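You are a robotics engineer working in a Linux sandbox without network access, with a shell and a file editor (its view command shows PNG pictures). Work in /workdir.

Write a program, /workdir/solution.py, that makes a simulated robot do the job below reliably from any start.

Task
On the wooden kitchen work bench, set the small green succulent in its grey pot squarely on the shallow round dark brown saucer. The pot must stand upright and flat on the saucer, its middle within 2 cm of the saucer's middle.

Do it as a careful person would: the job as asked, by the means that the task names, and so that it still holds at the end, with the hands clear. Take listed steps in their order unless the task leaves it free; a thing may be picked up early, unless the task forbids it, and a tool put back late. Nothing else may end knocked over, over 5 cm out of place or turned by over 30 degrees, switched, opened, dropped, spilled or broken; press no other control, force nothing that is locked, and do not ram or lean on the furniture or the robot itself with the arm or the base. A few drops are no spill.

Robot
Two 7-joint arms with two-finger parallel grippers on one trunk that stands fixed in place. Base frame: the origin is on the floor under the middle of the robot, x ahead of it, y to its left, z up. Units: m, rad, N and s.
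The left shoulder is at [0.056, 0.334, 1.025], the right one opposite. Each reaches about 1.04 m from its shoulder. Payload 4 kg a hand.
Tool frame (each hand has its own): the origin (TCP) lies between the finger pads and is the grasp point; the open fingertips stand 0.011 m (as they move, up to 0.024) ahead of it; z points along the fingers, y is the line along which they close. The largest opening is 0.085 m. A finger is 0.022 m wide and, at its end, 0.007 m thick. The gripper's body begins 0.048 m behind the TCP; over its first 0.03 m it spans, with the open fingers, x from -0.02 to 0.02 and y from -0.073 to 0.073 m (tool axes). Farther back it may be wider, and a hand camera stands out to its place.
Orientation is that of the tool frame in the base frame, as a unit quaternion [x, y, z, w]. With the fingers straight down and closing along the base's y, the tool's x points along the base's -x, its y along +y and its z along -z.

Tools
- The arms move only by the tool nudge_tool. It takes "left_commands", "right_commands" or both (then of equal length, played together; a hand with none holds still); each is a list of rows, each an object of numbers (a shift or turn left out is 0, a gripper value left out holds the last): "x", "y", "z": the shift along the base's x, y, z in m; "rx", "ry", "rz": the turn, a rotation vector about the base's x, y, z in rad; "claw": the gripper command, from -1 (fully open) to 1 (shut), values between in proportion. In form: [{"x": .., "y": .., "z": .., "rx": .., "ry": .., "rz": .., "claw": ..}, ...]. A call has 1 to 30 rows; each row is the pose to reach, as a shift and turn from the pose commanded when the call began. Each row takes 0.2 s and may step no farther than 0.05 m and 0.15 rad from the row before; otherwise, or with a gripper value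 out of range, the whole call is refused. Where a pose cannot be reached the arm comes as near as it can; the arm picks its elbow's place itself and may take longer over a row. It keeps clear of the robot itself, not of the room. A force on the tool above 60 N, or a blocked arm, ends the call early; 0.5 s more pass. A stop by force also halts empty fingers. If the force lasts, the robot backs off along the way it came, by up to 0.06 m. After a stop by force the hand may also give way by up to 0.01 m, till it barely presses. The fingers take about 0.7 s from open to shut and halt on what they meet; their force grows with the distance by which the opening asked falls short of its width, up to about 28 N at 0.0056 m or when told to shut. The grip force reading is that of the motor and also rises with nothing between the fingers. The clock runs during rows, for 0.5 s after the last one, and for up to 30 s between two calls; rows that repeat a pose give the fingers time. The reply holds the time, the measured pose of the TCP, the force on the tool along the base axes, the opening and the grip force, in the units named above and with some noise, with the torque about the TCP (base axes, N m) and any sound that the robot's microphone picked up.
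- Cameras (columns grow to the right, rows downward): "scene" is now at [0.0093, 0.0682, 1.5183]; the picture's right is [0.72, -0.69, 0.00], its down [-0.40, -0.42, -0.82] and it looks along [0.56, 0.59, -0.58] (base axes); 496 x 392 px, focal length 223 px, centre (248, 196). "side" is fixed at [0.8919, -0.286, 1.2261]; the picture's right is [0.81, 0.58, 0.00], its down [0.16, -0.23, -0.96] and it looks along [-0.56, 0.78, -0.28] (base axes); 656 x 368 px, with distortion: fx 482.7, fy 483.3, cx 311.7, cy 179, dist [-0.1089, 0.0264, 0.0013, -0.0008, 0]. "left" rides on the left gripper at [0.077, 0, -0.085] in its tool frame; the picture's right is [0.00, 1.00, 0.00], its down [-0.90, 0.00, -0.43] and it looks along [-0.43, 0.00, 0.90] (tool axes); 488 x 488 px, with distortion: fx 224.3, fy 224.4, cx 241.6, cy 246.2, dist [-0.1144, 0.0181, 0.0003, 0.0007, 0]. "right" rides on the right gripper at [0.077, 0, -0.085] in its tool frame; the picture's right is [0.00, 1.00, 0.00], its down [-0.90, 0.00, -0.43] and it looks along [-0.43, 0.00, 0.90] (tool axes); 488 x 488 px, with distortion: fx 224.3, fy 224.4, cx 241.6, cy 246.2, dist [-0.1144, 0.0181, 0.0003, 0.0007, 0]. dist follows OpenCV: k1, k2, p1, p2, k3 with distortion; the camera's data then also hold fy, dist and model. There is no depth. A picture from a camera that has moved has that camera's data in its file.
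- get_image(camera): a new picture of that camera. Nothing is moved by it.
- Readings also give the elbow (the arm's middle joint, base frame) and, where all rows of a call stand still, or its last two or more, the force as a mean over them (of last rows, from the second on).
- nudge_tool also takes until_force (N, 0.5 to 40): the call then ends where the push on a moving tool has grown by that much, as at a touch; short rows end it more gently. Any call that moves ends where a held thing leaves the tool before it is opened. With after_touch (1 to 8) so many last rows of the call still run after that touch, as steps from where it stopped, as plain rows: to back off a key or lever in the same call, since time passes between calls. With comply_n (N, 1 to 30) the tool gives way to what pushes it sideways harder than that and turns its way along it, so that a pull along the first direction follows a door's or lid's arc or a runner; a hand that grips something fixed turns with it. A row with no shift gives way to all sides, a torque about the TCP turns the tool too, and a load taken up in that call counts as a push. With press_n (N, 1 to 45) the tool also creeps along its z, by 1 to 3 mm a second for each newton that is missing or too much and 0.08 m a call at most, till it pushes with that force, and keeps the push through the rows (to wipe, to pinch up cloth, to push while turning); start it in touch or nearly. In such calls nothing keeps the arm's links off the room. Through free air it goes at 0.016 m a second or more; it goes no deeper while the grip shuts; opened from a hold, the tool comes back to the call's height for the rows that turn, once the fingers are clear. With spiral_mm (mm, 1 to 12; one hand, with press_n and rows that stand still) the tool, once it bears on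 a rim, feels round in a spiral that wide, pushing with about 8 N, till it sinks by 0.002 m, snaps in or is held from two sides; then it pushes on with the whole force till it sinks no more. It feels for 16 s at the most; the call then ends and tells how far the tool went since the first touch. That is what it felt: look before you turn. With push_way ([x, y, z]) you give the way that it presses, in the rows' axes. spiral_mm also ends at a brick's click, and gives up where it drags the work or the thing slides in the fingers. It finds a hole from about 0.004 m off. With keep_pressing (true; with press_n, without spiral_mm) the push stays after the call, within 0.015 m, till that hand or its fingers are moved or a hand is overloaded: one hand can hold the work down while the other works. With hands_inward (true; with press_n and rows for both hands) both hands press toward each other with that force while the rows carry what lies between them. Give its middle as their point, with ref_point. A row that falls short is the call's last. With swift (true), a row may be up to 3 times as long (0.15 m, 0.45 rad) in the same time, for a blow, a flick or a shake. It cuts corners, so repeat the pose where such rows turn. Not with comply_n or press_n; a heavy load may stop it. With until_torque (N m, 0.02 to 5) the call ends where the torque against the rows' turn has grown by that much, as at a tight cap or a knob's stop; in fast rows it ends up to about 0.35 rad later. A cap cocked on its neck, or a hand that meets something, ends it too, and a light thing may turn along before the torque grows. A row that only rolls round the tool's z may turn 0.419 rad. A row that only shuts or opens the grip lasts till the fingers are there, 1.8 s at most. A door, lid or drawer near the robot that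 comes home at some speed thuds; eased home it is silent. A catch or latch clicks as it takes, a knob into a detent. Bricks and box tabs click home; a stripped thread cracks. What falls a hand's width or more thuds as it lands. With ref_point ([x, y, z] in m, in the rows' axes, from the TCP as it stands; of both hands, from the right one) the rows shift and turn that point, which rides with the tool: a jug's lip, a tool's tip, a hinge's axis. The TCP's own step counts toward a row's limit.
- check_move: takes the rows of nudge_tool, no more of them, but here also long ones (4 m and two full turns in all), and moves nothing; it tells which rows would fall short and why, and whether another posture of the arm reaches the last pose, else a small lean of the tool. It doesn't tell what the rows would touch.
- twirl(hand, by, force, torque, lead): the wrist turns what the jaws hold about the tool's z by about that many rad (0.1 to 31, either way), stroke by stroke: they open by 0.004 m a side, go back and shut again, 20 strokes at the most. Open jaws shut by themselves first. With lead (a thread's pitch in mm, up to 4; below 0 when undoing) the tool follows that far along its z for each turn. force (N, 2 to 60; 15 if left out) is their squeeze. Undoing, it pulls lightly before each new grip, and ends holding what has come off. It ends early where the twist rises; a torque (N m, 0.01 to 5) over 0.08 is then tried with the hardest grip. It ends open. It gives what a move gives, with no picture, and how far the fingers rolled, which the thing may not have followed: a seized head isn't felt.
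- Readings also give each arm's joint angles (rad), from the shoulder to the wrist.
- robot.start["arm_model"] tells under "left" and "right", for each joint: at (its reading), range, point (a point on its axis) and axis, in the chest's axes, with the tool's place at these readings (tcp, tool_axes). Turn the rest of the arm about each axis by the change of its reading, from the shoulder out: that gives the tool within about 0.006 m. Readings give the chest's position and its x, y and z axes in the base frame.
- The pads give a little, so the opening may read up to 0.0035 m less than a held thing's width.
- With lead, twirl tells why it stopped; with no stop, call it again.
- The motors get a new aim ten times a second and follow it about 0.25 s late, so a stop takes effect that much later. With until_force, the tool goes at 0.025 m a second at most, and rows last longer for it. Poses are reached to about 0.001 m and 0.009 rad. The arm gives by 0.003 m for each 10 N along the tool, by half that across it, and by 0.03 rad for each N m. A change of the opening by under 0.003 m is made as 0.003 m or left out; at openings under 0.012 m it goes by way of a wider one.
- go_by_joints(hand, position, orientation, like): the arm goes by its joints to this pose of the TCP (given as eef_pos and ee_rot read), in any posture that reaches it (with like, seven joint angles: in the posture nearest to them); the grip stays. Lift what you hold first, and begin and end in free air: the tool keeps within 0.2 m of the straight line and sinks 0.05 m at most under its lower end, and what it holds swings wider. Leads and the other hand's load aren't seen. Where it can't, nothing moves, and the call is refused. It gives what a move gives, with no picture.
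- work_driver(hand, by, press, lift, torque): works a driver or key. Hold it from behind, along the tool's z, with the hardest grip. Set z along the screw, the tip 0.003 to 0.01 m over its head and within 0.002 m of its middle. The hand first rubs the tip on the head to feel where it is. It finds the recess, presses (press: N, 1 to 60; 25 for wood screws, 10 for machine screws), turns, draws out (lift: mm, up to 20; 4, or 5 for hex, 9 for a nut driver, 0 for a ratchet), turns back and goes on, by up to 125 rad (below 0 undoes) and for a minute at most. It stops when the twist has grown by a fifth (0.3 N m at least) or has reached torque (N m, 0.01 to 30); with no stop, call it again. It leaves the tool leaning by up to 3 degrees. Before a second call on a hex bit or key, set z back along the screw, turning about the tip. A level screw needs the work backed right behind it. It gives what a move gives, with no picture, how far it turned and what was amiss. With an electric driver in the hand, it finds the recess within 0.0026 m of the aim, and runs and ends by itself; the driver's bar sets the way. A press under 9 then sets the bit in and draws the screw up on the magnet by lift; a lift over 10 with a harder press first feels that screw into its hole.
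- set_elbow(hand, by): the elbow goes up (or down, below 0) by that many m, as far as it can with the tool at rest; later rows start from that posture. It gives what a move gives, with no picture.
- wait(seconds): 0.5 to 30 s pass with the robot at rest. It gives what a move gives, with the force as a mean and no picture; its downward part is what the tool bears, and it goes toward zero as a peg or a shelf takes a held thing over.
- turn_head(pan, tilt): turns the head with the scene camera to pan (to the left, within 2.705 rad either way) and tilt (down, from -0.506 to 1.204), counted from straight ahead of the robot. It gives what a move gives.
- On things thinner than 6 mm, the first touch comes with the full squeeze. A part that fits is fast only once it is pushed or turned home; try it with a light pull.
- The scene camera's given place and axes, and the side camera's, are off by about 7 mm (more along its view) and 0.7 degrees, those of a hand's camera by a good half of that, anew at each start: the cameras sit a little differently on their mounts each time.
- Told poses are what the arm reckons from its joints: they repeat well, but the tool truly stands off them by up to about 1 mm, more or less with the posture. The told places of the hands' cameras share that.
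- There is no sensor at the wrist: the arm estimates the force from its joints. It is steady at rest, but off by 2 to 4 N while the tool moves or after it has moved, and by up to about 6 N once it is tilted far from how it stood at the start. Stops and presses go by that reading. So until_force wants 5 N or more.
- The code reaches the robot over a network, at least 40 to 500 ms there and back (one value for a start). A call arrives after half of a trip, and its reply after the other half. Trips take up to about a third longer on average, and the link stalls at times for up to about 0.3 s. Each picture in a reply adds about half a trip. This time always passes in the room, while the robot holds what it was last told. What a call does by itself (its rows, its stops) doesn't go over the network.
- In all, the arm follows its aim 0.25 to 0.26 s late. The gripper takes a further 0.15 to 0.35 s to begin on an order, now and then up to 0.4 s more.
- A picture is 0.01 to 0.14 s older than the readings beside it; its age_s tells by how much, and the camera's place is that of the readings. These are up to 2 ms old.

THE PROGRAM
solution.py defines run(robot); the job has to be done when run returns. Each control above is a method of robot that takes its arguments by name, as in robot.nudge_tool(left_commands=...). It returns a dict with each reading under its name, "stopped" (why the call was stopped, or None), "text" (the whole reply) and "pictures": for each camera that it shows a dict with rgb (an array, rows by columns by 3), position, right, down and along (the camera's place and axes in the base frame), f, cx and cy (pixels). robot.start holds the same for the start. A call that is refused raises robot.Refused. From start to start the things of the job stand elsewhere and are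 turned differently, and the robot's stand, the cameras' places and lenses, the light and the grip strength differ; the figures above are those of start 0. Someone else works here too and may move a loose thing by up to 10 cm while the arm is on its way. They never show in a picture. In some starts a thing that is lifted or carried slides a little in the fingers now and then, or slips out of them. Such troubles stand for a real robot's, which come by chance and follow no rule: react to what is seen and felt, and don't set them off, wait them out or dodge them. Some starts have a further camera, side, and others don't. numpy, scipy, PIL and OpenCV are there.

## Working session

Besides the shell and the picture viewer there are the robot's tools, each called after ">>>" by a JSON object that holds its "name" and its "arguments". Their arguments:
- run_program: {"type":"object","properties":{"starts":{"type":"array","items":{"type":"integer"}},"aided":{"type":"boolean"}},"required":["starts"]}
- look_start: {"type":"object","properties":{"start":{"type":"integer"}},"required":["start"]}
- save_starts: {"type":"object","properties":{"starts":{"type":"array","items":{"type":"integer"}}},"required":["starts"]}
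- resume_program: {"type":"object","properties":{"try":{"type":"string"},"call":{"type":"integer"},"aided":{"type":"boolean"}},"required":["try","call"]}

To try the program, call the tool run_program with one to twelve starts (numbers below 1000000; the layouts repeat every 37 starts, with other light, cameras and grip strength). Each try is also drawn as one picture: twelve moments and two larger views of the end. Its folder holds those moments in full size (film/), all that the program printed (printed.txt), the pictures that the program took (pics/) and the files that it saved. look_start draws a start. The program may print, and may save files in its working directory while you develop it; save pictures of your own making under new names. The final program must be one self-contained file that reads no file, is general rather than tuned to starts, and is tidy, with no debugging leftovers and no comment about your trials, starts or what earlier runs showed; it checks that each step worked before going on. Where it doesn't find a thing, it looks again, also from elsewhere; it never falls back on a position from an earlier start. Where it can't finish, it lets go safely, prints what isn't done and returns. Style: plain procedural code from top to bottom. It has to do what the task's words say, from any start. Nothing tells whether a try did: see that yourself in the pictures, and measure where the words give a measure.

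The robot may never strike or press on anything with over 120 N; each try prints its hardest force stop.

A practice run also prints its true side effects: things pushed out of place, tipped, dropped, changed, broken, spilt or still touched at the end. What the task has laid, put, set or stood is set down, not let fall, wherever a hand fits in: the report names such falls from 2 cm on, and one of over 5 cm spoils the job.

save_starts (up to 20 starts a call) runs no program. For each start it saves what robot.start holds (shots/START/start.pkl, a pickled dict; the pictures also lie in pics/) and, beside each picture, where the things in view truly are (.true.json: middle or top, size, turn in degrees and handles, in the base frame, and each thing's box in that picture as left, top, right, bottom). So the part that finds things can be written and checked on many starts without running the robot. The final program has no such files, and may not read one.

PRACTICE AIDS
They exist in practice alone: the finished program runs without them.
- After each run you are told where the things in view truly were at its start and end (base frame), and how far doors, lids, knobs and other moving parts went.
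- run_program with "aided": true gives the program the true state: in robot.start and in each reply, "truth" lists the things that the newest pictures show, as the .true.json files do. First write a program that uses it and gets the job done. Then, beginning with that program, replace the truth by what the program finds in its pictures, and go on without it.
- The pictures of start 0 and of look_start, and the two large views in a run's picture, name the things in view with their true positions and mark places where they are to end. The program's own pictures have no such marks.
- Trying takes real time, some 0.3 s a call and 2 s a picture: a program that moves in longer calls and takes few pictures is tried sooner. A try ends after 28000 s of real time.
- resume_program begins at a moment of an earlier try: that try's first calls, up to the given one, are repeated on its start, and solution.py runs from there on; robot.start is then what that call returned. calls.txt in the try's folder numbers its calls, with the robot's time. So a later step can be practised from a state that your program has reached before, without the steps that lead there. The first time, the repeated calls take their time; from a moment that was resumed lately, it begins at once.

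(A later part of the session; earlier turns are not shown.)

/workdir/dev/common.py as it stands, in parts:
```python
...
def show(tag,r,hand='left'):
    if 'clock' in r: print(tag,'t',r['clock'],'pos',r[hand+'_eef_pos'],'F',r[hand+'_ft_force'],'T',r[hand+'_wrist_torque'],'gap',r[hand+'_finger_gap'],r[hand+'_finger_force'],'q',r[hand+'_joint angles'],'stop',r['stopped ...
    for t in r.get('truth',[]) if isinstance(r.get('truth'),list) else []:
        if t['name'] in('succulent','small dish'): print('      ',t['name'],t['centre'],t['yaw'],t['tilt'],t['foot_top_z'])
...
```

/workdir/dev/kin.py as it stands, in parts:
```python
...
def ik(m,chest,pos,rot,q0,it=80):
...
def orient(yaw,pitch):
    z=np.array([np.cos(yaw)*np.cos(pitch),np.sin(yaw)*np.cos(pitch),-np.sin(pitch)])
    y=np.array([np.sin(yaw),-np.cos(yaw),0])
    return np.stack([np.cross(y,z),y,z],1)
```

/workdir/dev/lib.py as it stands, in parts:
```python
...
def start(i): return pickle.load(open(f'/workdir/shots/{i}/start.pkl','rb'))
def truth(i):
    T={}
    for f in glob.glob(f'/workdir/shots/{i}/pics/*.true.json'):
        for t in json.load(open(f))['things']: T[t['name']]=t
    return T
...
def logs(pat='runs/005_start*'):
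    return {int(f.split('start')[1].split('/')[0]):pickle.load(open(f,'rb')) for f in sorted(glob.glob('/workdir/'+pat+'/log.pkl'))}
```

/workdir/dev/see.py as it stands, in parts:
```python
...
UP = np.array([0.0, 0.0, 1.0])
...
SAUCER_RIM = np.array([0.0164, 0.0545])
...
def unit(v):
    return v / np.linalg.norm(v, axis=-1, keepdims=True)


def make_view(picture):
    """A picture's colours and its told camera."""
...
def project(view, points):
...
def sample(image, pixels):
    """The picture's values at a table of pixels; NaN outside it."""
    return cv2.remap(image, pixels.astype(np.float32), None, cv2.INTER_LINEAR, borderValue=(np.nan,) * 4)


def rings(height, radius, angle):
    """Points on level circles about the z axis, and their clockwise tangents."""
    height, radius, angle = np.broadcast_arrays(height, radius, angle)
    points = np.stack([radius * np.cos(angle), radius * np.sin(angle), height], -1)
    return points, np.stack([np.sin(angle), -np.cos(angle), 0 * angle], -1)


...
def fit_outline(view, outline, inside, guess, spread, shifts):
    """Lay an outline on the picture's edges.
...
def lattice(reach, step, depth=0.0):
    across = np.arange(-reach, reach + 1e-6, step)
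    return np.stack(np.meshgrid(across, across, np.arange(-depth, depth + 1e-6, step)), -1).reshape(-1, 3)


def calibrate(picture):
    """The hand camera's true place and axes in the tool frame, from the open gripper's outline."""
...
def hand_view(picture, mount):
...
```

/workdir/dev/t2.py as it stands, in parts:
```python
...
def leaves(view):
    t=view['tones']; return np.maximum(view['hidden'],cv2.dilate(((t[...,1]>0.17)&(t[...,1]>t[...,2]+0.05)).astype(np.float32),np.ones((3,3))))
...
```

View /tmp/a.png

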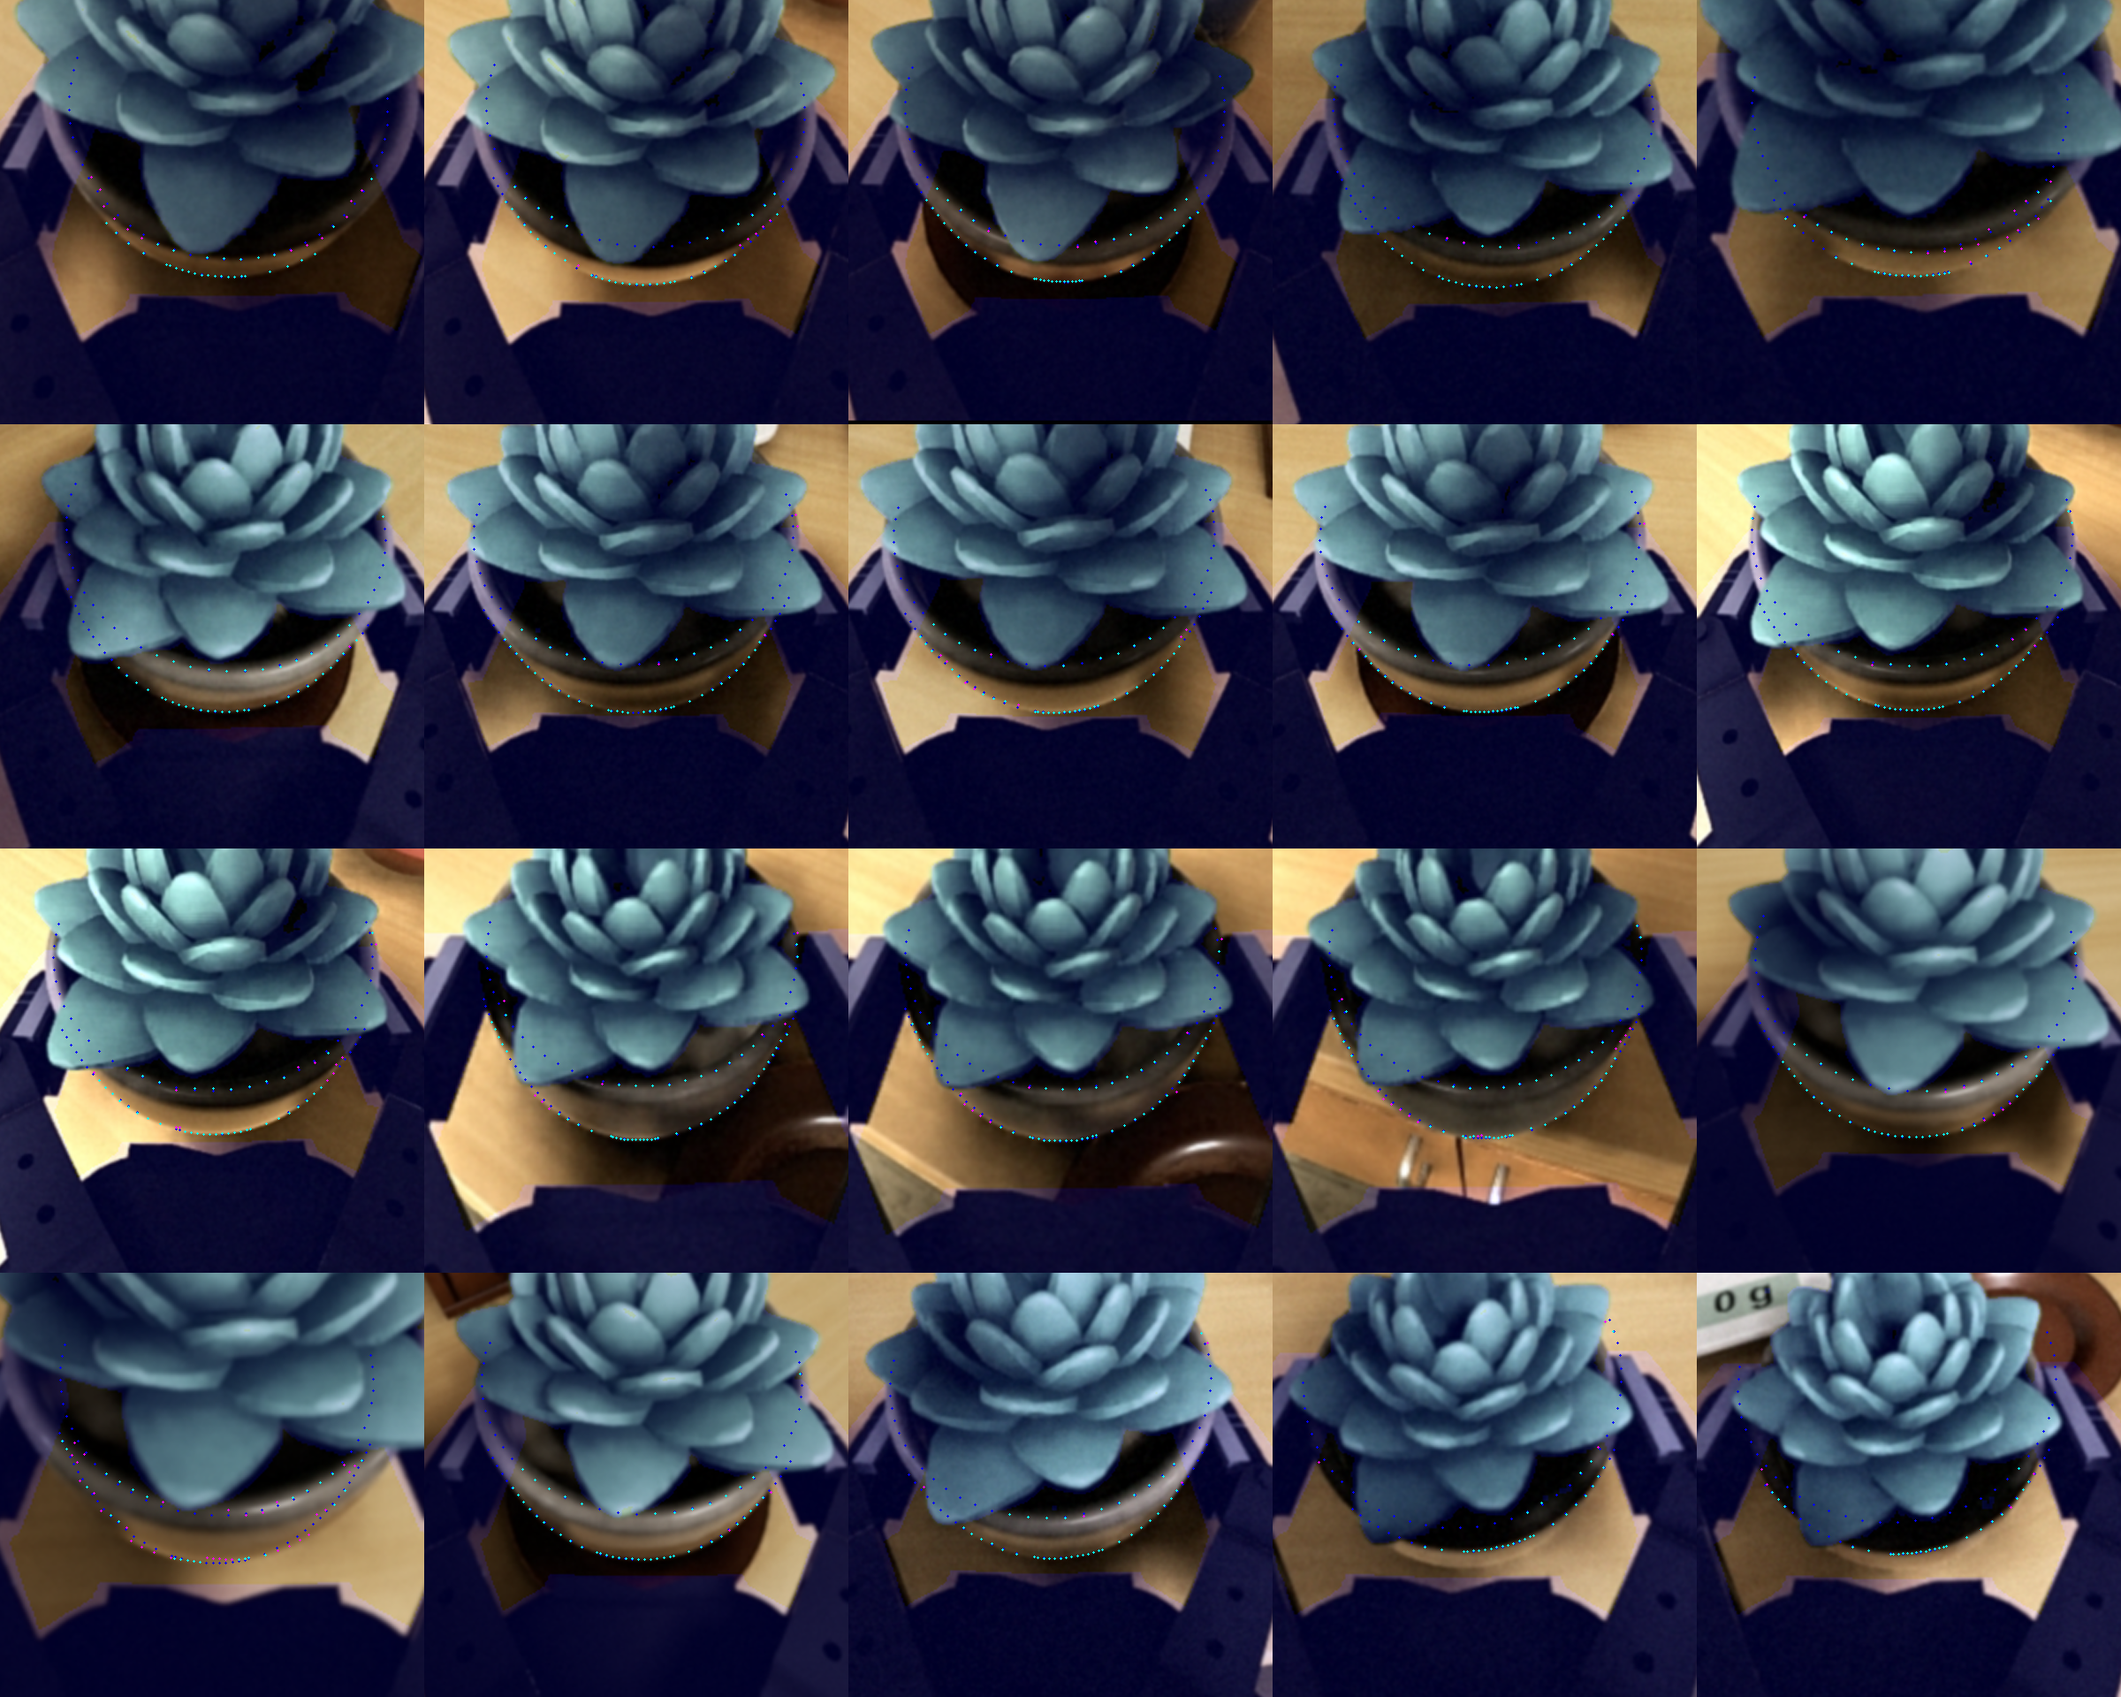

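```bash
cd /workdir && cat >> dev/see.py <<'E'


def ramp(value, low, high):
    """0 at low, 1 at high, and 0 where nothing is seen."""
    return np.nan_to_num(np.clip((value - low) / (high - low), 0, 1))


def tones_at(view, points):
    """Log brightness, green over red and blue over red where the points show."""
    pixels = project(view, points)
    tones = sample(view['tones'], pixels)
    tones[sample(view['hidden'], pixels) > 0.5] = np.nan
    return np.moveaxis(tones, -1, 0)


def leafy(tones):
    return ramp(tones[1], 0.08, 0.22) * ramp(tones[1] - tones[2], 0.0, 0.08)


def woody(tones):
    return ramp(tones[2], -0.12, -0.25) * ramp(tones[1], 0.1, 0.03) * ramp(tones[1], -0.6, -0.45)


def pot_likeness(view, places):
    """How much a pot seems to stand at each place: green on top, grey below, wood on both sides."""
    ahead = unit((places - view['place']) * [1, 1, 0])
    aside = np.cross(UP, ahead)

    def probe(a, s, h):
        return tones_at(view, places + a * ahead + s * aside + h * UP)

    plant = [leafy(probe(a, s, h)) for a, s, h in ((0, 0, 0.098), (0, 0, 0.085), (-0.015, 0, 0.083), (0, -0.026, 0.08),
                                                    (0, 0.026, 0.08), (0.01, -0.014, 0.09), (0.01, 0.014, 0.09))]
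    around = [probe(0, s, h) for s in (-0.056, 0.056) for h in (0.03, 0.055, 0.085)]
    wood = np.fmin.reduce([tones[2] for tones in around])
    wall = [probe(a, s, h) for a, s, h in ((-0.04, 0, 0.035), (-0.041, 0, 0.05), (-0.035, -0.02, 0.045), (-0.035, 0.02, 0.045))]
    grey = [ramp(tones[2] - wood, 0.1, 0.35) * (1 - leafy(tones)) for tones in wall]
    bare = [np.maximum(woody(tones), 0.6 * (1 - leafy(tones))) for tones in around]
    return np.mean(plant, 0) * (0.4 + 0.6 * np.mean(grey, 0)) * np.mean(bare, 0) ** 2


def saucer_likeness(view, places):
    """How much the saucer seems to lie at each place: a dark red-brown disc with wood all round."""
    agree, seen = 0, 0
    for way in rings(0, 1, np.radians(np.arange(0, 360, 22.5)))[0]:
        outer = tones_at(view, places + 0.072 * way + SAUCER_RIM[0] * UP)
        for radius, height in ((0.045, 0.014), (0.022, 0.008)):
            step = outer - tones_at(view, places + radius * way + height * UP)
            agree = agree + woody(outer) * ramp(step[0], 0.1, 0.4) * ramp(step[1], 0.04, 0.14) * ramp(step[1], 0.9, 0.7)
            seen = seen + np.isfinite(step[0])
    return agree / (np.maximum(seen, 12) + 1)


def search(view, likeness, centre, reach, step):
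    """The likeliest place within reach of centre, at its height, and how likely it is."""
    side = int(round(2 * reach / step)) + 1
    places = (centre + lattice(reach, step)).reshape(side, side, 3)
    score = cv2.GaussianBlur(likeness(view, places), (0, 0), 0.8)
    best = np.unravel_index(np.argmax(score), score.shape)
    view['score'] = score
    return places[best], score[best]
E
cat > dev/t6.py <<'E'
import sys,time; sys.path.insert(0,'/workdir/dev')
from t2 import *
def second(v,step):
    s=v['score'].copy(); b=np.unravel_index(np.argmax(s),s.shape); k=int(0.1/step); s[max(0,b[0]-k):b[0]+k,max(0,b[1]-k):b[1]+k]=0; return s.max()
def test(name,v,P,D,c,reach,step):
    out=f'{name:14s}'; t0=time.time()
    for f,T in((pot_likeness,P),(saucer_likeness,D)):
        if T is None: continue
        p,s=search(v,f,c if c is not None else np.r_[T[:2]+[.03,-.02],.85],reach,step); out+=f' | {str(np.round(1e3*(p[:2]-T[:2]))):16s} {s:.2f} ({second(v,step):.2f})'
    print(out,round(time.time()-t0,1))
if __name__=='__main__':
  for i in range(20):
    st=start(i); T=truth(i); test(str(i),make_view(st['pictures']['scene']),np.array(T['succulent']['centre']),np.array(T['small dish']['centre']),np.array([.4,0,.85]),1.0,.008)
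  for i,l in logs().items():
    mt=calibrate(l[1]['pic'])
    for e in l:
        P=e['pot'] and np.array(e['pot']['centre']); D=e['dish'] and np.array(e['dish']['centre'])
        if e['tag'] in('survey',): test(f"{i}{e['tag']}",make_view(e['pic']),P,D,np.array([.4,0,.85]),1.0,.008)
        elif e['tag'] in('lookout','app0.11','app0.035','out2'): test(f"{i}{e['tag']}",hand_view(e['pic'],mt)[0],P,D,None,.2,.004)
E
python3 dev/t6.py
```

```text
0              | [-12. -10.]      0.57 (0.39) | [6. 1.]          0.90 (0.54) 0.4
1              | [ 338. -337.]    0.35 (0.31) | [ 8. -1.]        0.91 (0.53) 0.4
2              | [-32.  -1.]      0.72 (0.24) | [-7.  6.]        0.82 (0.63) 0.4
3              | [-32. -40.]      0.85 (0.07) | [-21. -24.]      0.75 (0.44) 0.4
4              | [-15.  10.]      0.85 (0.00) | [ 5. -1.]        0.89 (0.56) 0.4
5              | [-13.   9.]      0.85 (0.11) | [17. 15.]        0.64 (0.51) 0.4
6              | [-8.  3.]        0.88 (0.14) | [14.  7.]        0.71 (0.56) 0.5
7              | [-9.  3.]        0.78 (0.22) | [15.  7.]        0.88 (0.57) 0.5
8              | [-22.   4.]      0.77 (0.11) | [-2.  6.]        0.83 (0.55) 0.4
9              | [-40. -34.]      0.83 (0.15) | [-174. -518.]    0.58 (0.57) 0.5
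10             | [-21.  -6.]      0.65 (0.47) | [-1. -7.]        0.86 (0.54) 0.5
11             | [-16.   1.]      0.77 (0.57) | [ 2. -3.]        0.92 (0.64) 0.5
12             | [-1.  4.]        0.87 (0.45) | [9. 0.]          0.91 (0.58) 0.5
13             | [10.  5.]        0.77 (0.22) | [27. -1.]        0.89 (0.54) 0.5
14             | [2. 3.]          0.90 (0.01) | [18. -5.]        0.90 (0.53) 0.4
15             | [-15.  -2.]      0.81 (0.11) | [ 0. -9.]        0.86 (0.64) 0.5
16             | [-19.  -9.]      0.71 (0.28) | [ 6. -9.]        0.80 (0.60) 0.5
17             | [-25. -35.]      0.72 (0.22) | [-1. -2.]        0.90 (0.53) 0.5
18             | [-7.  4.]        0.59 (0.40) | [ 229. -444.]    0.70 (0.57) 0.5
19             | [-8. -3.]        0.74 (0.27) | [8. 0.]          0.88 (0.56) 0.5
0survey        | [ -4. -10.]      0.75 (0.39) | [6. 1.]          0.91 (0.56) 0.3
0lookout       | [-2.  4.]        0.89 (0.00) | [182. 132.]      0.64 (0.06) 0.1
0app0.11       | [-6.  0.]        0.87 (0.00) | [-170. -220.]    0.00 (0.00) 0.1
0app0.035      | [-18.  -4.]      0.73 (0.00) | [-170. -220.]    0.00 (0.00) 0.1
0out2          | [-6.  0.]        0.82 (0.41) | [-46. -32.]      0.36 (0.27) 0.1
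1survey        | [ 2. -1.]        0.90 (0.31) | [8. 7.]          0.90 (0.55) 0.3
1lookout       | [2. 0.]          0.96 (0.00) | [6. 0.]          0.95 (0.53) 0.1
1app0.11       | [-6.  0.]        0.95 (0.13) | [ 6. 12.]        0.93 (0.59) 0.0
1app0.035      | [-2.  0.]        0.82 (0.29) | [218.  40.]      0.54 (0.18) 0.0
1out2          | [-2.  0.]        0.98 (0.03) | [222.  20.]      0.69 (0.37) 0.1
13survey       | [10. 13.]        0.79 (0.27) | [27. -1.]        0.91 (0.56) 0.3
13lookout      | [-2.  0.]        0.98 (0.00) | [ 178. -108.]    0.56 (0.29) 0.1
13app0.11      | [-6.  4.]        0.93 (0.13) | [ 190. -104.]    0.60 (0.56) 0.1
13app0.035     | [-6.  4.]        0.81 (0.12) | [ 182. -108.]    0.65 (0.30) 0.1
13out2         | [-6.  4.]        0.98 (0.17) | [ 194. -112.]    0.66 (0.36) 0.1
17survey       | [-33. -35.]      0.81 (0.24) | [ -9. -10.]      0.91 (0.57) 0.3
17lookout      | [-2.  4.]        0.96 (0.00) | [230. 140.]      0.09 (0.00) 0.1
17app0.11      | [-10.   0.]      0.91 (0.00) | [-170. -220.]    0.00 (0.00) 0.1
17app0.035     | [-14.  -4.]      0.78 (0.02) | [-170. -220.]    0.00 (0.00) 0.1
17out2         | [ 230. -212.]    0.21 (0.00) | [218. 108.]      0.19 (0.16) 0.1
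18survey       | [1. 4.]          0.85 (0.36) | [13. -4.]        0.90 (0.73) 0.3
18lookout      | [2. 0.]          0.98 (0.00) | [10. 12.]        0.93 (0.59) 0.1
18app0.11      | [-6.  0.]        0.93 (0.00) | [190.  12.]      0.52 (0.14) 0.1
18app0.035     | [2. 4.]          0.68 (0.21) | [218.   0.]      0.64 (0.04) 0.1
18app0.035     | [-6.  0.]        0.75 (0.27) | [194.  12.]      0.45 (0.06) 0.1
18out2         | [-6.  0.]        0.97 (0.13) | [186.   4.]      0.63 (0.38) 0.1
3survey        | [-24. -32.]      0.89 (0.09) | [-21. -16.]      0.82 (0.50) 0.3
3lookout       | [2. 0.]          0.97 (0.00) | [-2. -4.]        0.91 (0.56) 0.0
3app0.11       | [-6.  0.]        0.94 (0.03) | [-6.  4.]        0.82 (0.58) 0.0
3app0.035      | [-2.  0.]        0.84 (0.12) | [-10.   8.]      0.73 (0.50) 0.0
3out2          | [-2. -4.]        0.98 (0.05) | [-2.  0.]        0.74 (0.44) 0.1
9survey        | [-32. -34.]      0.82 (0.20) | [ -6. -30.]      0.92 (0.56) 0.3
9lookout       | [ 2. -4.]        0.86 (0.02) | [230.  -8.]      0.07 (0.00) 0.1
9app0.11       | [-2.  0.]        0.93 (0.01) | [230.  64.]      0.00 (0.00) 0.1
9app0.035      | [2. 0.]          0.82 (0.08) | [-170. -220.]    0.00 (0.00) 0.0
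9out2          | [-2.  4.]        0.98 (0.02) | [ 134. -136.]    0.52 (0.34) 0.1
```

```bash
cd /workdir && cat > dev/t7.py <<'E'
import sys,time; sys.path.insert(0,'/workdir/dev')
from t2 import *
L=logs(); tiles=[]
def one(name,pic,mt,P):
    v,tcp,turn=hand_view(pic,mt); v['hidden']=leaves(v)
    u=np.r_[turn[:2,2],0]; u/=np.linalg.norm(u); B=np.stack([u,np.cross(UP,u),UP])
    pose,hits,n=fit_outline(v,pot_outline,'any',np.r_[P,0,0,0],[.01,.01,.003,.07,.07,1e-6],lattice(0.012,0.0015))
    print(f'{name:14s}','foot',1e3*B@(pose[:3]-P),'tilt',np.degrees(B@pose[3:])[:2],hits,n); return v
for i,l in L.items():
    mt=calibrate(l[1]['pic'])
    for e in l:
        if e['tag'] in('app0.11','app0.035') or e['tag'] in('out','out2') and i not in(3,17):
            one(f"{i}{e['tag']}",e['pic'],mt,np.r_[e['pot']['centre'][:2],e['pot']['foot_top_z'][0]])
E
python3 dev/t7.py; ls runs/004_start10/pics | head -50; grep -n -i "out\|tilt" runs/004_start10/printed.txt | cut -c1-200 | head -40
```

```text
0app0.11       foot [ 1.94  1.29 -2.38] tilt [0.03 0.36] 90 100
0app0.035      foot [ 0.6   0.84 -0.8 ] tilt [0.05 0.48] 78 102
0out           foot [0.02 0.58 2.95] tilt [-0.22 -0.6 ] 72 101
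0out2          foot [0.81 0.59 3.35] tilt [-0.32 -0.76] 79 97
1app0.11       foot [ 2.37 -0.13 -1.92] tilt [0.78 0.68] 67 81
1app0.035      foot [ 1.06 -0.48 -0.11] tilt [0.18 0.34] 71 87
1out           foot [ 0.6  -0.35  2.78] tilt [-0.19 -0.51] 67 88
1out2          foot [ 0.66 -0.5   3.87] tilt [-0.13 -0.96] 72 84
13app0.11      foot [-0.06  1.43 -1.63] tilt [-0.15  0.41] 73 84
13app0.035     foot [-0.85  0.84  0.12] tilt [-0.42  0.06] 60 90
13out          foot [-0.14  0.4   1.26] tilt [-0.19 -0.62] 68 89
13out2         foot [0.04 0.82 0.81] tilt [ 0.19 -0.49] 77 84
17app0.11      foot [ 2.37  3.37 -2.44] tilt [1.24 0.58] 72 84
17app0.035     foot [0.71 2.77 0.43] tilt [ 0.26 -0.08] 69 90
18app0.11      foot [-1.24  1.28 -0.81] tilt [1.51 2.4 ] 65 86
18app0.035     foot [ 2.9  -0.01  1.43] tilt [ 0.52 -1.16] 65 84
18app0.035     foot [ 1.86 -1.24 -0.34] tilt [-0.33  0.57] 62 89
18out          foot [-0.22 -0.34  3.27] tilt [ 0.02 -0.07] 61 89
18out2         foot [-0.26 -0.41  5.89] tilt [ 0.4  -0.63] 63 86
3app0.11       foot [ 2.1  -0.63 -3.04] tilt [0.11 1.24] 72 87
3app0.035      foot [ 1.34 -1.24  0.99] tilt [-0.63 -0.58] 76 95
9app0.11       foot [ 3.05  0.89 -0.04] tilt [ 0.84 -0.73] 64 78
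9app0.035      foot [ 1.63 -0.04 -0.12] tilt [0.35 0.18] 73 89
9out           foot [1.83 0.95 1.13] tilt [ 0.35 -0.63] 76 88
9out2          foot [1.93 0.91 2.15] tilt [-0.   -1.04] 72 80
000_left.json
000_left.png
000_right.json
000_right.png
000_scene.json
000_scene.png
000_side.json
000_side.png
005_side.json
005_side.png
008_side.json
008_side.png
010_side.json
010_side.png
013_side.json
013_side.png
016_side.json
016_side.png
019_side.json
019_side.png
021_side.json
021_side.png
024_side.json
024_side.png
027_side.json
027_side.png
030_side.json
030_side.png
032_side.json
032_side.png
035_side.json
035_side.png
038_side.json
038_side.png
041_side.json
041_side.png
043_side.json
043_side.png
046_side.json
046_side.png
049_side.json
049_side.png
052_side.json
052_side.png
054_side.json
054_side.png
057_side.json
057_side.png
060_side.json
060_side.png
5:out pot-tcp (fwd,side,up) mm [63.6 -0.  16.2] pot [0.798 0.046 0.902] -35.0 0 [0.85, 0.955] pot-dish [ 65.6 264.7] dish [ 0.641 -0.177  0.86 ] 0 F [4.3, 0.1, -1.2] gap 0.0853 z 0.8858 None
9:out pot-tcp (fwd,side,up) mm [65.8  1.1 16.6] pot [0.801 0.042 0.902] -42.0 0 [0.85, 0.955] pot-dish [ 69.8 262.1] dish [ 0.641 -0.177  0.86 ] 0 F [3.4, -0.2, -2.5] gap 0.0853 z 0.8854 None
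13:out pot-tcp (fwd,side,up) mm [67.1 -0.9 15.7] pot [0.808 0.044 0.902] -31.0 0 [0.85, 0.955] pot-dish [ 75.6 266.5] dish [ 0.641 -0.177  0.86 ] 0 F [2.2, -0.6, -2.4] gap 0.0853 z 0.8863 None
17:out pot-tcp (fwd,side,up) mm [73.   0.2 17.8] pot [0.815 0.033 0.902] -45.0 0 [0.85, 0.955] pot-dish [ 86.1 258.8] dish [ 0.641 -0.177  0.86 ] 0 F [2.3, -1.3, -1.6] gap 0.0853 z 0.8842 None
21:out pot-tcp (fwd,side,up) mm [63.8  0.  23.7] pot [0.817 0.035 0.902] -44.0 0 [0.85, 0.955] pot-dish [ 87.2 261.4] dish [ 0.641 -0.177  0.86 ] 0 F [5.3, -2.7, -2.8] gap 0.0853 z 0.8783 None
29:out pot-tcp (fwd,side,up) mm [59.8 -0.1 10.2] pot [ 0.641 -0.177  0.908] -66.0 0 [0.855, 0.961] pot-dish [0. 0.] dish [ 0.641 -0.177  0.86 ] 0 F [3.1, 0.0, 0.1] gap 0.0853 z 0.8978 None
34:out pot-tcp (fwd,side,up) mm [62.6  0.4 17.3] pot [ 0.643 -0.175  0.908] -66.0 0 [0.855, 0.961] pot-dish [0. 0.] dish [ 0.643 -0.175  0.86 ] 0 F [4.1, -1.8, -1.5] gap 0.0853 z 0.8907 None
39:out pot-tcp (fwd,side,up) mm [65.5  1.8 12.9] pot [ 0.642 -0.174  0.908] -66.0 1 [0.855, 0.961] pot-dish [-0.7  0.8] dish [ 0.642 -0.175  0.86 ] 0 F [1.8, -2.3, -1.2] gap 0.0853 z 0.8951 None
44:out pot-tcp (fwd,side,up) mm [59.5  0.9 13.2] pot [ 0.637 -0.176  0.908] -54.0 0 [0.855, 0.961] pot-dish [0.8 0.7] dish [ 0.636 -0.176  0.86 ] 0 F [3.8, 1.2, -0.2] gap 0.0853 z 0.8948 None
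49:out pot-tcp (fwd,side,up) mm [53.5  0.6 13.3] pot [ 0.636 -0.176  0.909] -54.0 4 [0.854, 0.965] pot-dish [-0.8 -0.7] dish [ 0.637 -0.176  0.86 ] 0 F [3.7, -0.1, -2.0] gap 0.0853 z 0.8957 None
54:out pot-tcp (fwd,side,up) mm [63.3 -0.4 -9.1] pot [ 0.643 -0.172  0.908] -55.0 1 [0.855, 0.962] pot-dish [ 1.4 -0.1] dish [ 0.642 -0.171  0.86 ] 0 F [2.2, 0.5, -3.1] gap 0.0853 z 0.9171 None
59:out pot-tcp (fwd,side,up) mm [61.7  0.2 15.4] pot [ 0.642 -0.171  0.908] -55.0 1 [0.855, 0.961] pot-dish [0. 0.] dish [ 0.642 -0.171  0.86 ] 0 F [4.0, -1.0, -0.3] gap 0.0853 z 0.8926 None
```

```bash
cd /workdir && cat >> dev/see.py <<'E'


def leaf_texture(view):
    """The picture's fine detail, freed of the light's level, for tracking."""
    bright = np.log(view['colour'][..., 1] + 12)
    return np.clip(128 + 200 * (bright - cv2.GaussianBlur(bright, (0, 0), 8)), 0, 255).astype(np.uint8)


def slide_since(before, now, pot):
    """How the pot, at that pose in the view before, would stand there after its slide in the fingers; or None."""
    radius = np.array([0.008, 0.016, 0.023, 0.029, 0.035])[:, None]
    dome = rings(0.098 - 15 * radius ** 2, radius, np.radians(np.arange(0, 360, 15)))[0].reshape(-1, 3)

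    def pixels(pose):
        return project(before, Rot.from_rotvec(pose[3:]).apply(dome) + pose[:3])

    inner = cv2.erode(leafy(np.moveaxis(before['tones'], -1, 0)), np.ones((3, 3)))
    dome = dome[sample(cv2.blur(inner, (17, 17)), pixels(pot)[None])[0] > 0.8]
    if len(dome) < 12:
        return None
    old, new, start = leaf_texture(before), leaf_texture(now), pixels(pot).astype(np.float32)
    end = cv2.calcOpticalFlowPyrLK(old, new, start, None, winSize=(19, 19), maxLevel=3)[0]
    spread = np.array([0.01, 0.01, 0.02, 0.1, 0.1, 0.1])
    fit = least_squares(lambda pose: np.r_[(pixels(pose) - end).ravel(), (pose - pot) / spread], pot,
                        loss='soft_l1', x_scale=spread)
    miss = np.linalg.norm(pixels(fit.x) - end, axis=1)
    now['dbg'] = (len(dome), np.median(miss), np.median(np.linalg.norm(end - start, axis=1)))
    return fit.x if np.median(miss) < 2.0 else None
E
cat > dev/t8.py <<'E'
import sys,time; sys.path.insert(0,'/workdir/dev')
from t2 import *
L=logs()
for i,l in L.items():
    mt=calibrate(l[1]['pic']); ref=None
    for e in l:
        if e['cam']=='left' and e['tag'] in('shut','lift','hover','hover2','down','carry'):
            v,tcp,turn=hand_view(e['pic'],mt)
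            u=np.r_[turn[:2,2],0]; u/=np.linalg.norm(u); w=np.cross(UP,u); B=np.stack([u,w,UP]); c=np.array(e['pot']['centre'])
            if e['tag']=='shut':
                v['hidden']=leaves(v); foot=tcp+0.006*u; foot[2]=.85
                pose,hits,n=fit_outline(v,pot_outline,'any',np.r_[foot,0,0,0],[.005,.005,.0005,1e-3,1e-3,1e-6],np.outer(np.arange(-6,12,.5)*1e-3,u))
                ref=(v,pose,B,B@(c-tcp)); print(i,'shut',1e3*B@(pose[:3]-tcp),hits,n,'true',1e3*ref[3]); continue
            t0=time.time(); q=slide_since(ref[0],v,ref[1]); 
            if q is not None:
                mid=lambda p:p[:3]+Rot.from_rotvec(p[3:]).apply([0,0,.0525])
                s=f"foot {1e3*ref[2]@(q[:3]-ref[1][:3])} mid {1e3*ref[2]@(mid(q)-mid(ref[1]))} tilt {np.degrees(ref[2]@q[3:])}"
            else: s='None'
            print('  ',f"{e['tag']:7s}",s,np.array(v['dbg']),'true',1e3*(B@(c-tcp)-ref[3]),e['pot']['tilt'],round(time.time()-t0,2))
E
python3 dev/t8.py
```

```text
0 shut [  5.94   0.12 -35.21] 38 47 true [ 6.51 -0.75 16.85]
   lift    foot [-0.34 -0.05 -0.09] mid [-0.17 -0.03 -0.09] tilt [-0.02  0.22  0.05] [49.    0.32  0.49] true [ 0.   -0.24  0.79] 0 0.01
   carry   foot [4.25 0.71 0.21] mid [1.88 0.47 0.16] tilt [ 0.26 -2.56  0.13] [49.    1.03  1.17] true [-0.97 -0.17  0.25] 0 0.01
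   hover   foot [-2.54  2.13 -0.83] mid [-0.94  1.14 -0.86] tilt [1.08 1.78 0.45] [49.    1.45  1.51] true [0.01 0.32 0.53] 1 0.01
   hover2  foot [-1.75  2.28 -0.71] mid [-0.63  1.21 -0.73] tilt [1.18 1.25 0.41] [49.    1.34  1.62] true [-0.48 -0.04 -0.22] 0 0.01
   down    foot [-1.02  1.72 -0.73] mid [-0.27  0.96 -0.74] tilt [0.83 0.85 0.38] [49.    1.52  1.77] true [-0.3   0.24  0.57] 0 0.01
1 shut [  6.81  -0.27 -35.57] 39 46 true [ 6.25  0.14 15.88]
   lift    foot [ 3.   -1.43  0.62] mid [ 1.2  -0.67  0.59] tilt [-0.82 -1.94 -0.45] [57.    0.58  0.2 ] true [0.23 0.03 0.66] 0 0.01
   carry   foot [ 0.62 -0.02 -0.27] mid [ 0.38 -0.05 -0.27] tilt [ 0.03 -0.24  0.18] [57.    0.95  0.93] true [0.17 0.34 0.37] 1 0.01
   hover   foot [ 5.31 -1.06  0.42] mid [ 2.4  -0.61  0.34] tilt [-0.49 -3.15  0.11] [57.    1.64  1.61] true [0.46 0.19 0.27] 0 0.01
   hover2  foot [ 5.42 -1.19  0.41] mid [ 2.46 -0.68  0.32] tilt [-0.56 -3.2   0.07] [57.    1.66  1.68] true [0.29 0.35 0.43] 0 0.01
   down    foot [ 5.6  -0.99  0.53] mid [ 2.51 -0.58  0.44] tilt [-0.45 -3.35  0.12] [57.    1.69  1.73] true [-0.01 -0.04  0.2 ] 0 0.01
13 shut [  5.63   0.28 -34.2 ] 42 49 true [ 7.08 -0.99 16.82]
   lift    foot [-0.16 -0.02 -0.02] mid [-0.13 -0.01 -0.02] tilt [-0.    0.06  0.08] [57.    0.15  0.33] true [-0.97 -0.05  0.46] 0 0.02
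   carry   foot [-0.21 -0.16 -0.03] mid [-0.15 -0.06 -0.03] tilt [-0.1   0.1   0.19] [57.    0.29  0.48] true [-0.46  0.47  0.41] 0 0.01
   hover   foot [-4.27  0.11 -0.84] mid [-1.77  0.03 -0.9 ] tilt [ 0.1   2.75 -0.01] [57.   1.1  0.7] true [-0.51  0.59  0.58] 0 0.02
   hover2  foot [-3.97  0.08 -0.81] mid [-1.64  0.01 -0.87] tilt [ 0.08  2.58 -0.02] [57.    1.05  0.57] true [-0.84  0.36  0.36] 0 0.02
   down    foot [-4.51  0.07 -0.86] mid [-1.86  0.02 -0.93] tilt [0.06 2.91 0.06] [57.    1.15  0.74] true [-0.76  0.49  0.39] 0 0.02
17 shut [  6.28  -0.59 -34.86] 38 49 true [ 6.07 -2.52 17.29]
   lift    foot [-0.42 -0.03 -0.1 ] mid [-0.17 -0.03 -0.1 ] tilt [-0.    0.28 -0.06] [53.    0.14  0.14] true [-0.01  0.34 -1.26] 0 0.01
   carry   None [53.   29.31 29.23] true [ 12.7    1.3  -30.09] 0 0.02
   hover   None [53.   23.46 29.45] true [ 12.44   1.33 -29.78] 0 0.02
   hover   None [53.   19.11 34.66] true [ 12.63   1.51 -29.96] 0 0.02
   hover   None [53.   25.44 37.87] true [ 12.92   1.15 -29.69] 0 0.02
   hover2  None [53.   24.46 24.6 ] true [ 17.8    1.08 -28.4 ] 8 0.02
   down    None [53.   26.87 24.9 ] true [ 17.82   1.29 -28.62] 8 0.02
18 shut [  7.1    0.45 -33.71] 39 47 true [ 6.28  0.75 17.54]
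   lift    foot [-0.13  0.06 -0.02] mid [-0.13  0.05 -0.02] tilt [0.02 0.01 0.07] [63.    0.27  0.54] true [ 0.48 -0.16  0.17] 0 0.01
   carry   foot [-0.03 -0.46 -0.51] mid [ 0.12 -0.22 -0.52] tilt [-0.26  0.18  0.22] [63.    0.78  1.09] true [0.43 0.05 0.52] 1 0.01
   hover   foot [ 0.53 -0.9  -0.6 ] mid [ 0.44 -0.43 -0.6 ] tilt [-0.51 -0.07  0.21] [63.    0.89  1.28] true [ 0.09 -0.59  0.81] 0 0.01
   hover2  foot [ 0.54 -0.88 -0.65] mid [ 0.48 -0.42 -0.66] tilt [-0.5  -0.05  0.23] [63.    0.95  1.32] true [ 0.17  0.07 -0.12] 0 0.01
   down    foot [ 0.34 -0.12 -0.46] mid [ 0.4  -0.1  -0.46] tilt [-0.02  0.09  0.2 ] [63.    0.82  1.11] true [0.55 0.06 0.38] 0 0.01
3 shut [  6.44  -0.18 -35.02] 40 42 true [ 5.98  0.61 17.58]
   lift    None [60.   13.72 36.98] true [  0.97   0.02 -22.08] 0 0.02
   carry   None [60.   18.36 24.39] true [  1.43   0.41 -22.07] 0 0.02
   hover   None [60.   17.88 19.72] true [  1.42   0.18 -21.14] 0 0.02
   hover   None [60.   20.02 24.73] true [  1.27  -0.75 -23.45] 3 0.02
   hover   None [60.   18.66 31.52] true [  1.91   0.19 -23.81] 3 0.02
   hover2  None [60.   20.96 24.4 ] true [  2.31   0.15 -24.01] 3 0.02
   down    None [60.   20.15 24.77] true [  1.33  -0.38 -23.82] 3 0.02
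9 shut [  6.35   0.   -33.91] 49 52 true [ 5.93  0.61 17.02]
   lift    foot [-0.21  0.27 -0.05] mid [-0.17  0.11 -0.05] tilt [ 0.19  0.08 -0.01] [58.    0.22  0.5 ] true [ 0.1  -0.01  0.28] 0 0.01
   carry   foot [-1.79  0.21 -0.48] mid [-0.78  0.03 -0.49] tilt [0.21 1.13 0.09] [58.    0.65  1.09] true [-0.44 -0.21  0.94] 0 0.01
   hover   foot [-5.98  0.92 -1.1 ] mid [-2.53  0.31 -1.21] tilt [0.68 3.8  0.04] [58.    1.09  1.33] true [-0.17 -0.55  0.52] 0 0.01
   hover2  foot [-5.99  0.92 -1.09] mid [-2.53  0.31 -1.21] tilt [0.67 3.81 0.05] [58.    1.11  1.32] true [-0.22 -0.69  0.4 ] 0 0.02
   down    foot [-5.91  0.57 -1.14] mid [-2.52  0.13 -1.25] tilt [ 0.47  3.74 -0.13] [58.    1.11  1.49] true [-0.18 -1.13  0.81] 0 0.02
```

```bash
cd /workdir && cat > dev/t9.py <<'E'
import sys,time; sys.path.insert(0,'/workdir/dev')
from t2 import *
L=logs()
def tex_hp(s):
    def f(view):
        b=np.log(view['colour'][...,1]+12); return np.clip(128+300*(b-cv2.GaussianBlur(b,(0,0),s)),0,255).astype(np.uint8)
    return f
def tex_edge(view):
    b=np.log(view['colour'][...,1]+12); g=np.hypot(cv2.Sobel(b,-1,1,0),cv2.Sobel(b,-1,0,1)); return (255*np.tanh(g/0.5)).astype(np.uint8)
def tex_leaf(view): return (255*cv2.GaussianBlur(leafy(np.moveaxis(view['tones'],-1,0)),(0,0),1)).astype(np.uint8)
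for name,f in(('hp8',tex_hp(8)),('hp2',tex_hp(2)),('edge',tex_edge)):
  see.leaf_texture=f; out=[]
  for i,l in L.items():
    if i in(3,17): continue
    mt=calibrate(l[1]['pic']); ref=None
    for e in l:
        if e['cam']=='left' and e['tag'] in('shut','lift','hover','down','carry'):
            v,tcp,turn=hand_view(e['pic'],mt)
            u=np.r_[turn[:2,2],0]; u/=np.linalg.norm(u); w=np.cross(UP,u); B=np.stack([u,w,UP])
            if e['tag']=='shut':
                foot=tcp+0.006*u; foot[2]=.85; ref=(v,np.r_[foot,0,0,0],B); continue
            q=slide_since(ref[0],v,ref[1]); out.append(np.r_[1e3*ref[2]@(q[:3]-ref[1][:3]),np.degrees(ref[2]@q[3:]),v['dbg'][1:]] if q is not None else np.full(8,np.nan))
  out=np.array(out); print(name,'rms',np.sqrt(np.nanmean(out**2,0)),'max',np.nanmax(abs(out),0),np.isnan(out[:,0]).sum())
E
python3 dev/t9.py
```

```text
hp8 rms [2.96 0.86 0.58 0.45 1.85 0.3  0.94 1.13] max [5.91 2.34 1.11 1.19 3.76 0.63 1.56 1.92] 0
hp2 rms [1.44 0.36 0.25 0.23 0.89 0.2  0.58 0.6 ] max [4.2  0.83 0.48 0.55 2.58 0.5  1.08 0.89] 0
edge rms [2.59 0.35 0.66 0.22 1.73 0.22 0.87 0.85] max [7.29 1.03 2.09 0.64 5.03 0.66 1.88 1.77] 8
```

```bash
cd /workdir && python3 - <<'E'
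import sys; sys.path.insert(0,'dev')
from lib import *
from kin import *
st=start(0); ch=np.array(st['chest position'])
for h,sg in(('left',1),('right',-1)):
    m=st['arm_model'][h]; print(h,np.round(m['axis'],2).tolist(),np.round(m['point'][1],3),np.round(m['range'],2).tolist())
    for yaw,d in((-0.5*sg,0.6),(0.3*sg,0.8)):
        p=np.array([.056+d*np.cos(yaw),sg*.334+d*np.sin(yaw),1.09]); R=orient(yaw,np.radians(25))
        for s7 in (0,np.pi):
            print('  ',yaw,ik(m,ch,p,R,[-sg*yaw,0.5,0,1.7,0,-0.5,s7]))
E
```

```text
left [[0.0, 0.0, -1.0], [-0.69, 0.72, 0.0], [0.07, 0.07, 0.99], [-0.97, 0.25, 0.05], [0.23, 0.95, -0.23], [-0.97, 0.23, 0.0], [-0.0, -0.0, -1.0]] [0.06 0.33 0.  ] [[-3.05, 3.05], [-2.2, 2.2], [-3.05, 3.05], [0.03, 2.53], [-3.05, 3.05], [-2.04, 2.04], [-3.05, 3.05]]
   -0.5 (array([ 0.48,  0.21, -0.02,  2.12,  0.01, -0.32, -0.01]), np.float64(0.00021570408107242592))
   -0.5 (array([0.51, 0.21, 0.01, 2.13, 3.  , 0.33, 3.  ]), np.float64(0.08263257707241398))
   0.3 (array([-0.32,  0.61, -0.02,  1.46,  0.03, -0.06, -0.01]), np.float64(0.00017215334355273065))
   0.3 (array([-0.32,  0.61, -0.01,  1.46,  3.  ,  0.06,  3.  ]), np.float64(0.08481349096515214))
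right [[0.0, 0.0, 1.0], [-0.76, 0.65, 0.0], [-0.27, -0.32, -0.91], [-0.76, 0.65, -0.0], [-0.64, -0.76, 0.12], [-0.76, 0.65, 0.0], [-0.0, -0.0, 1.0]] [ 0.06 -0.33  0.  ] [[-3.05, 3.05], [-2.2, 2.2], [-3.05, 3.05], [0.03, 2.53], [-3.05, 3.05], [-2.04, 2.04], [-3.05, 3.05]]
   0.5 (array([ 0.48,  0.21, -0.02,  2.12,  0.01, -0.32, -0.01]), np.float64(0.00021746946713810505))
   0.5 (array([0.51, 0.21, 0.01, 2.13, 3.  , 0.33, 3.  ]), np.float64(0.0826245097604783))
   -0.3 (array([-0.32,  0.61, -0.02,  1.46,  0.03, -0.06, -0.01]), np.float64(0.00017193342135394675))
   -0.3 (array([-0.32,  0.61, -0.01,  1.46,  3.  ,  0.06,  3.  ]), np.float64(0.08481853612877455))
```

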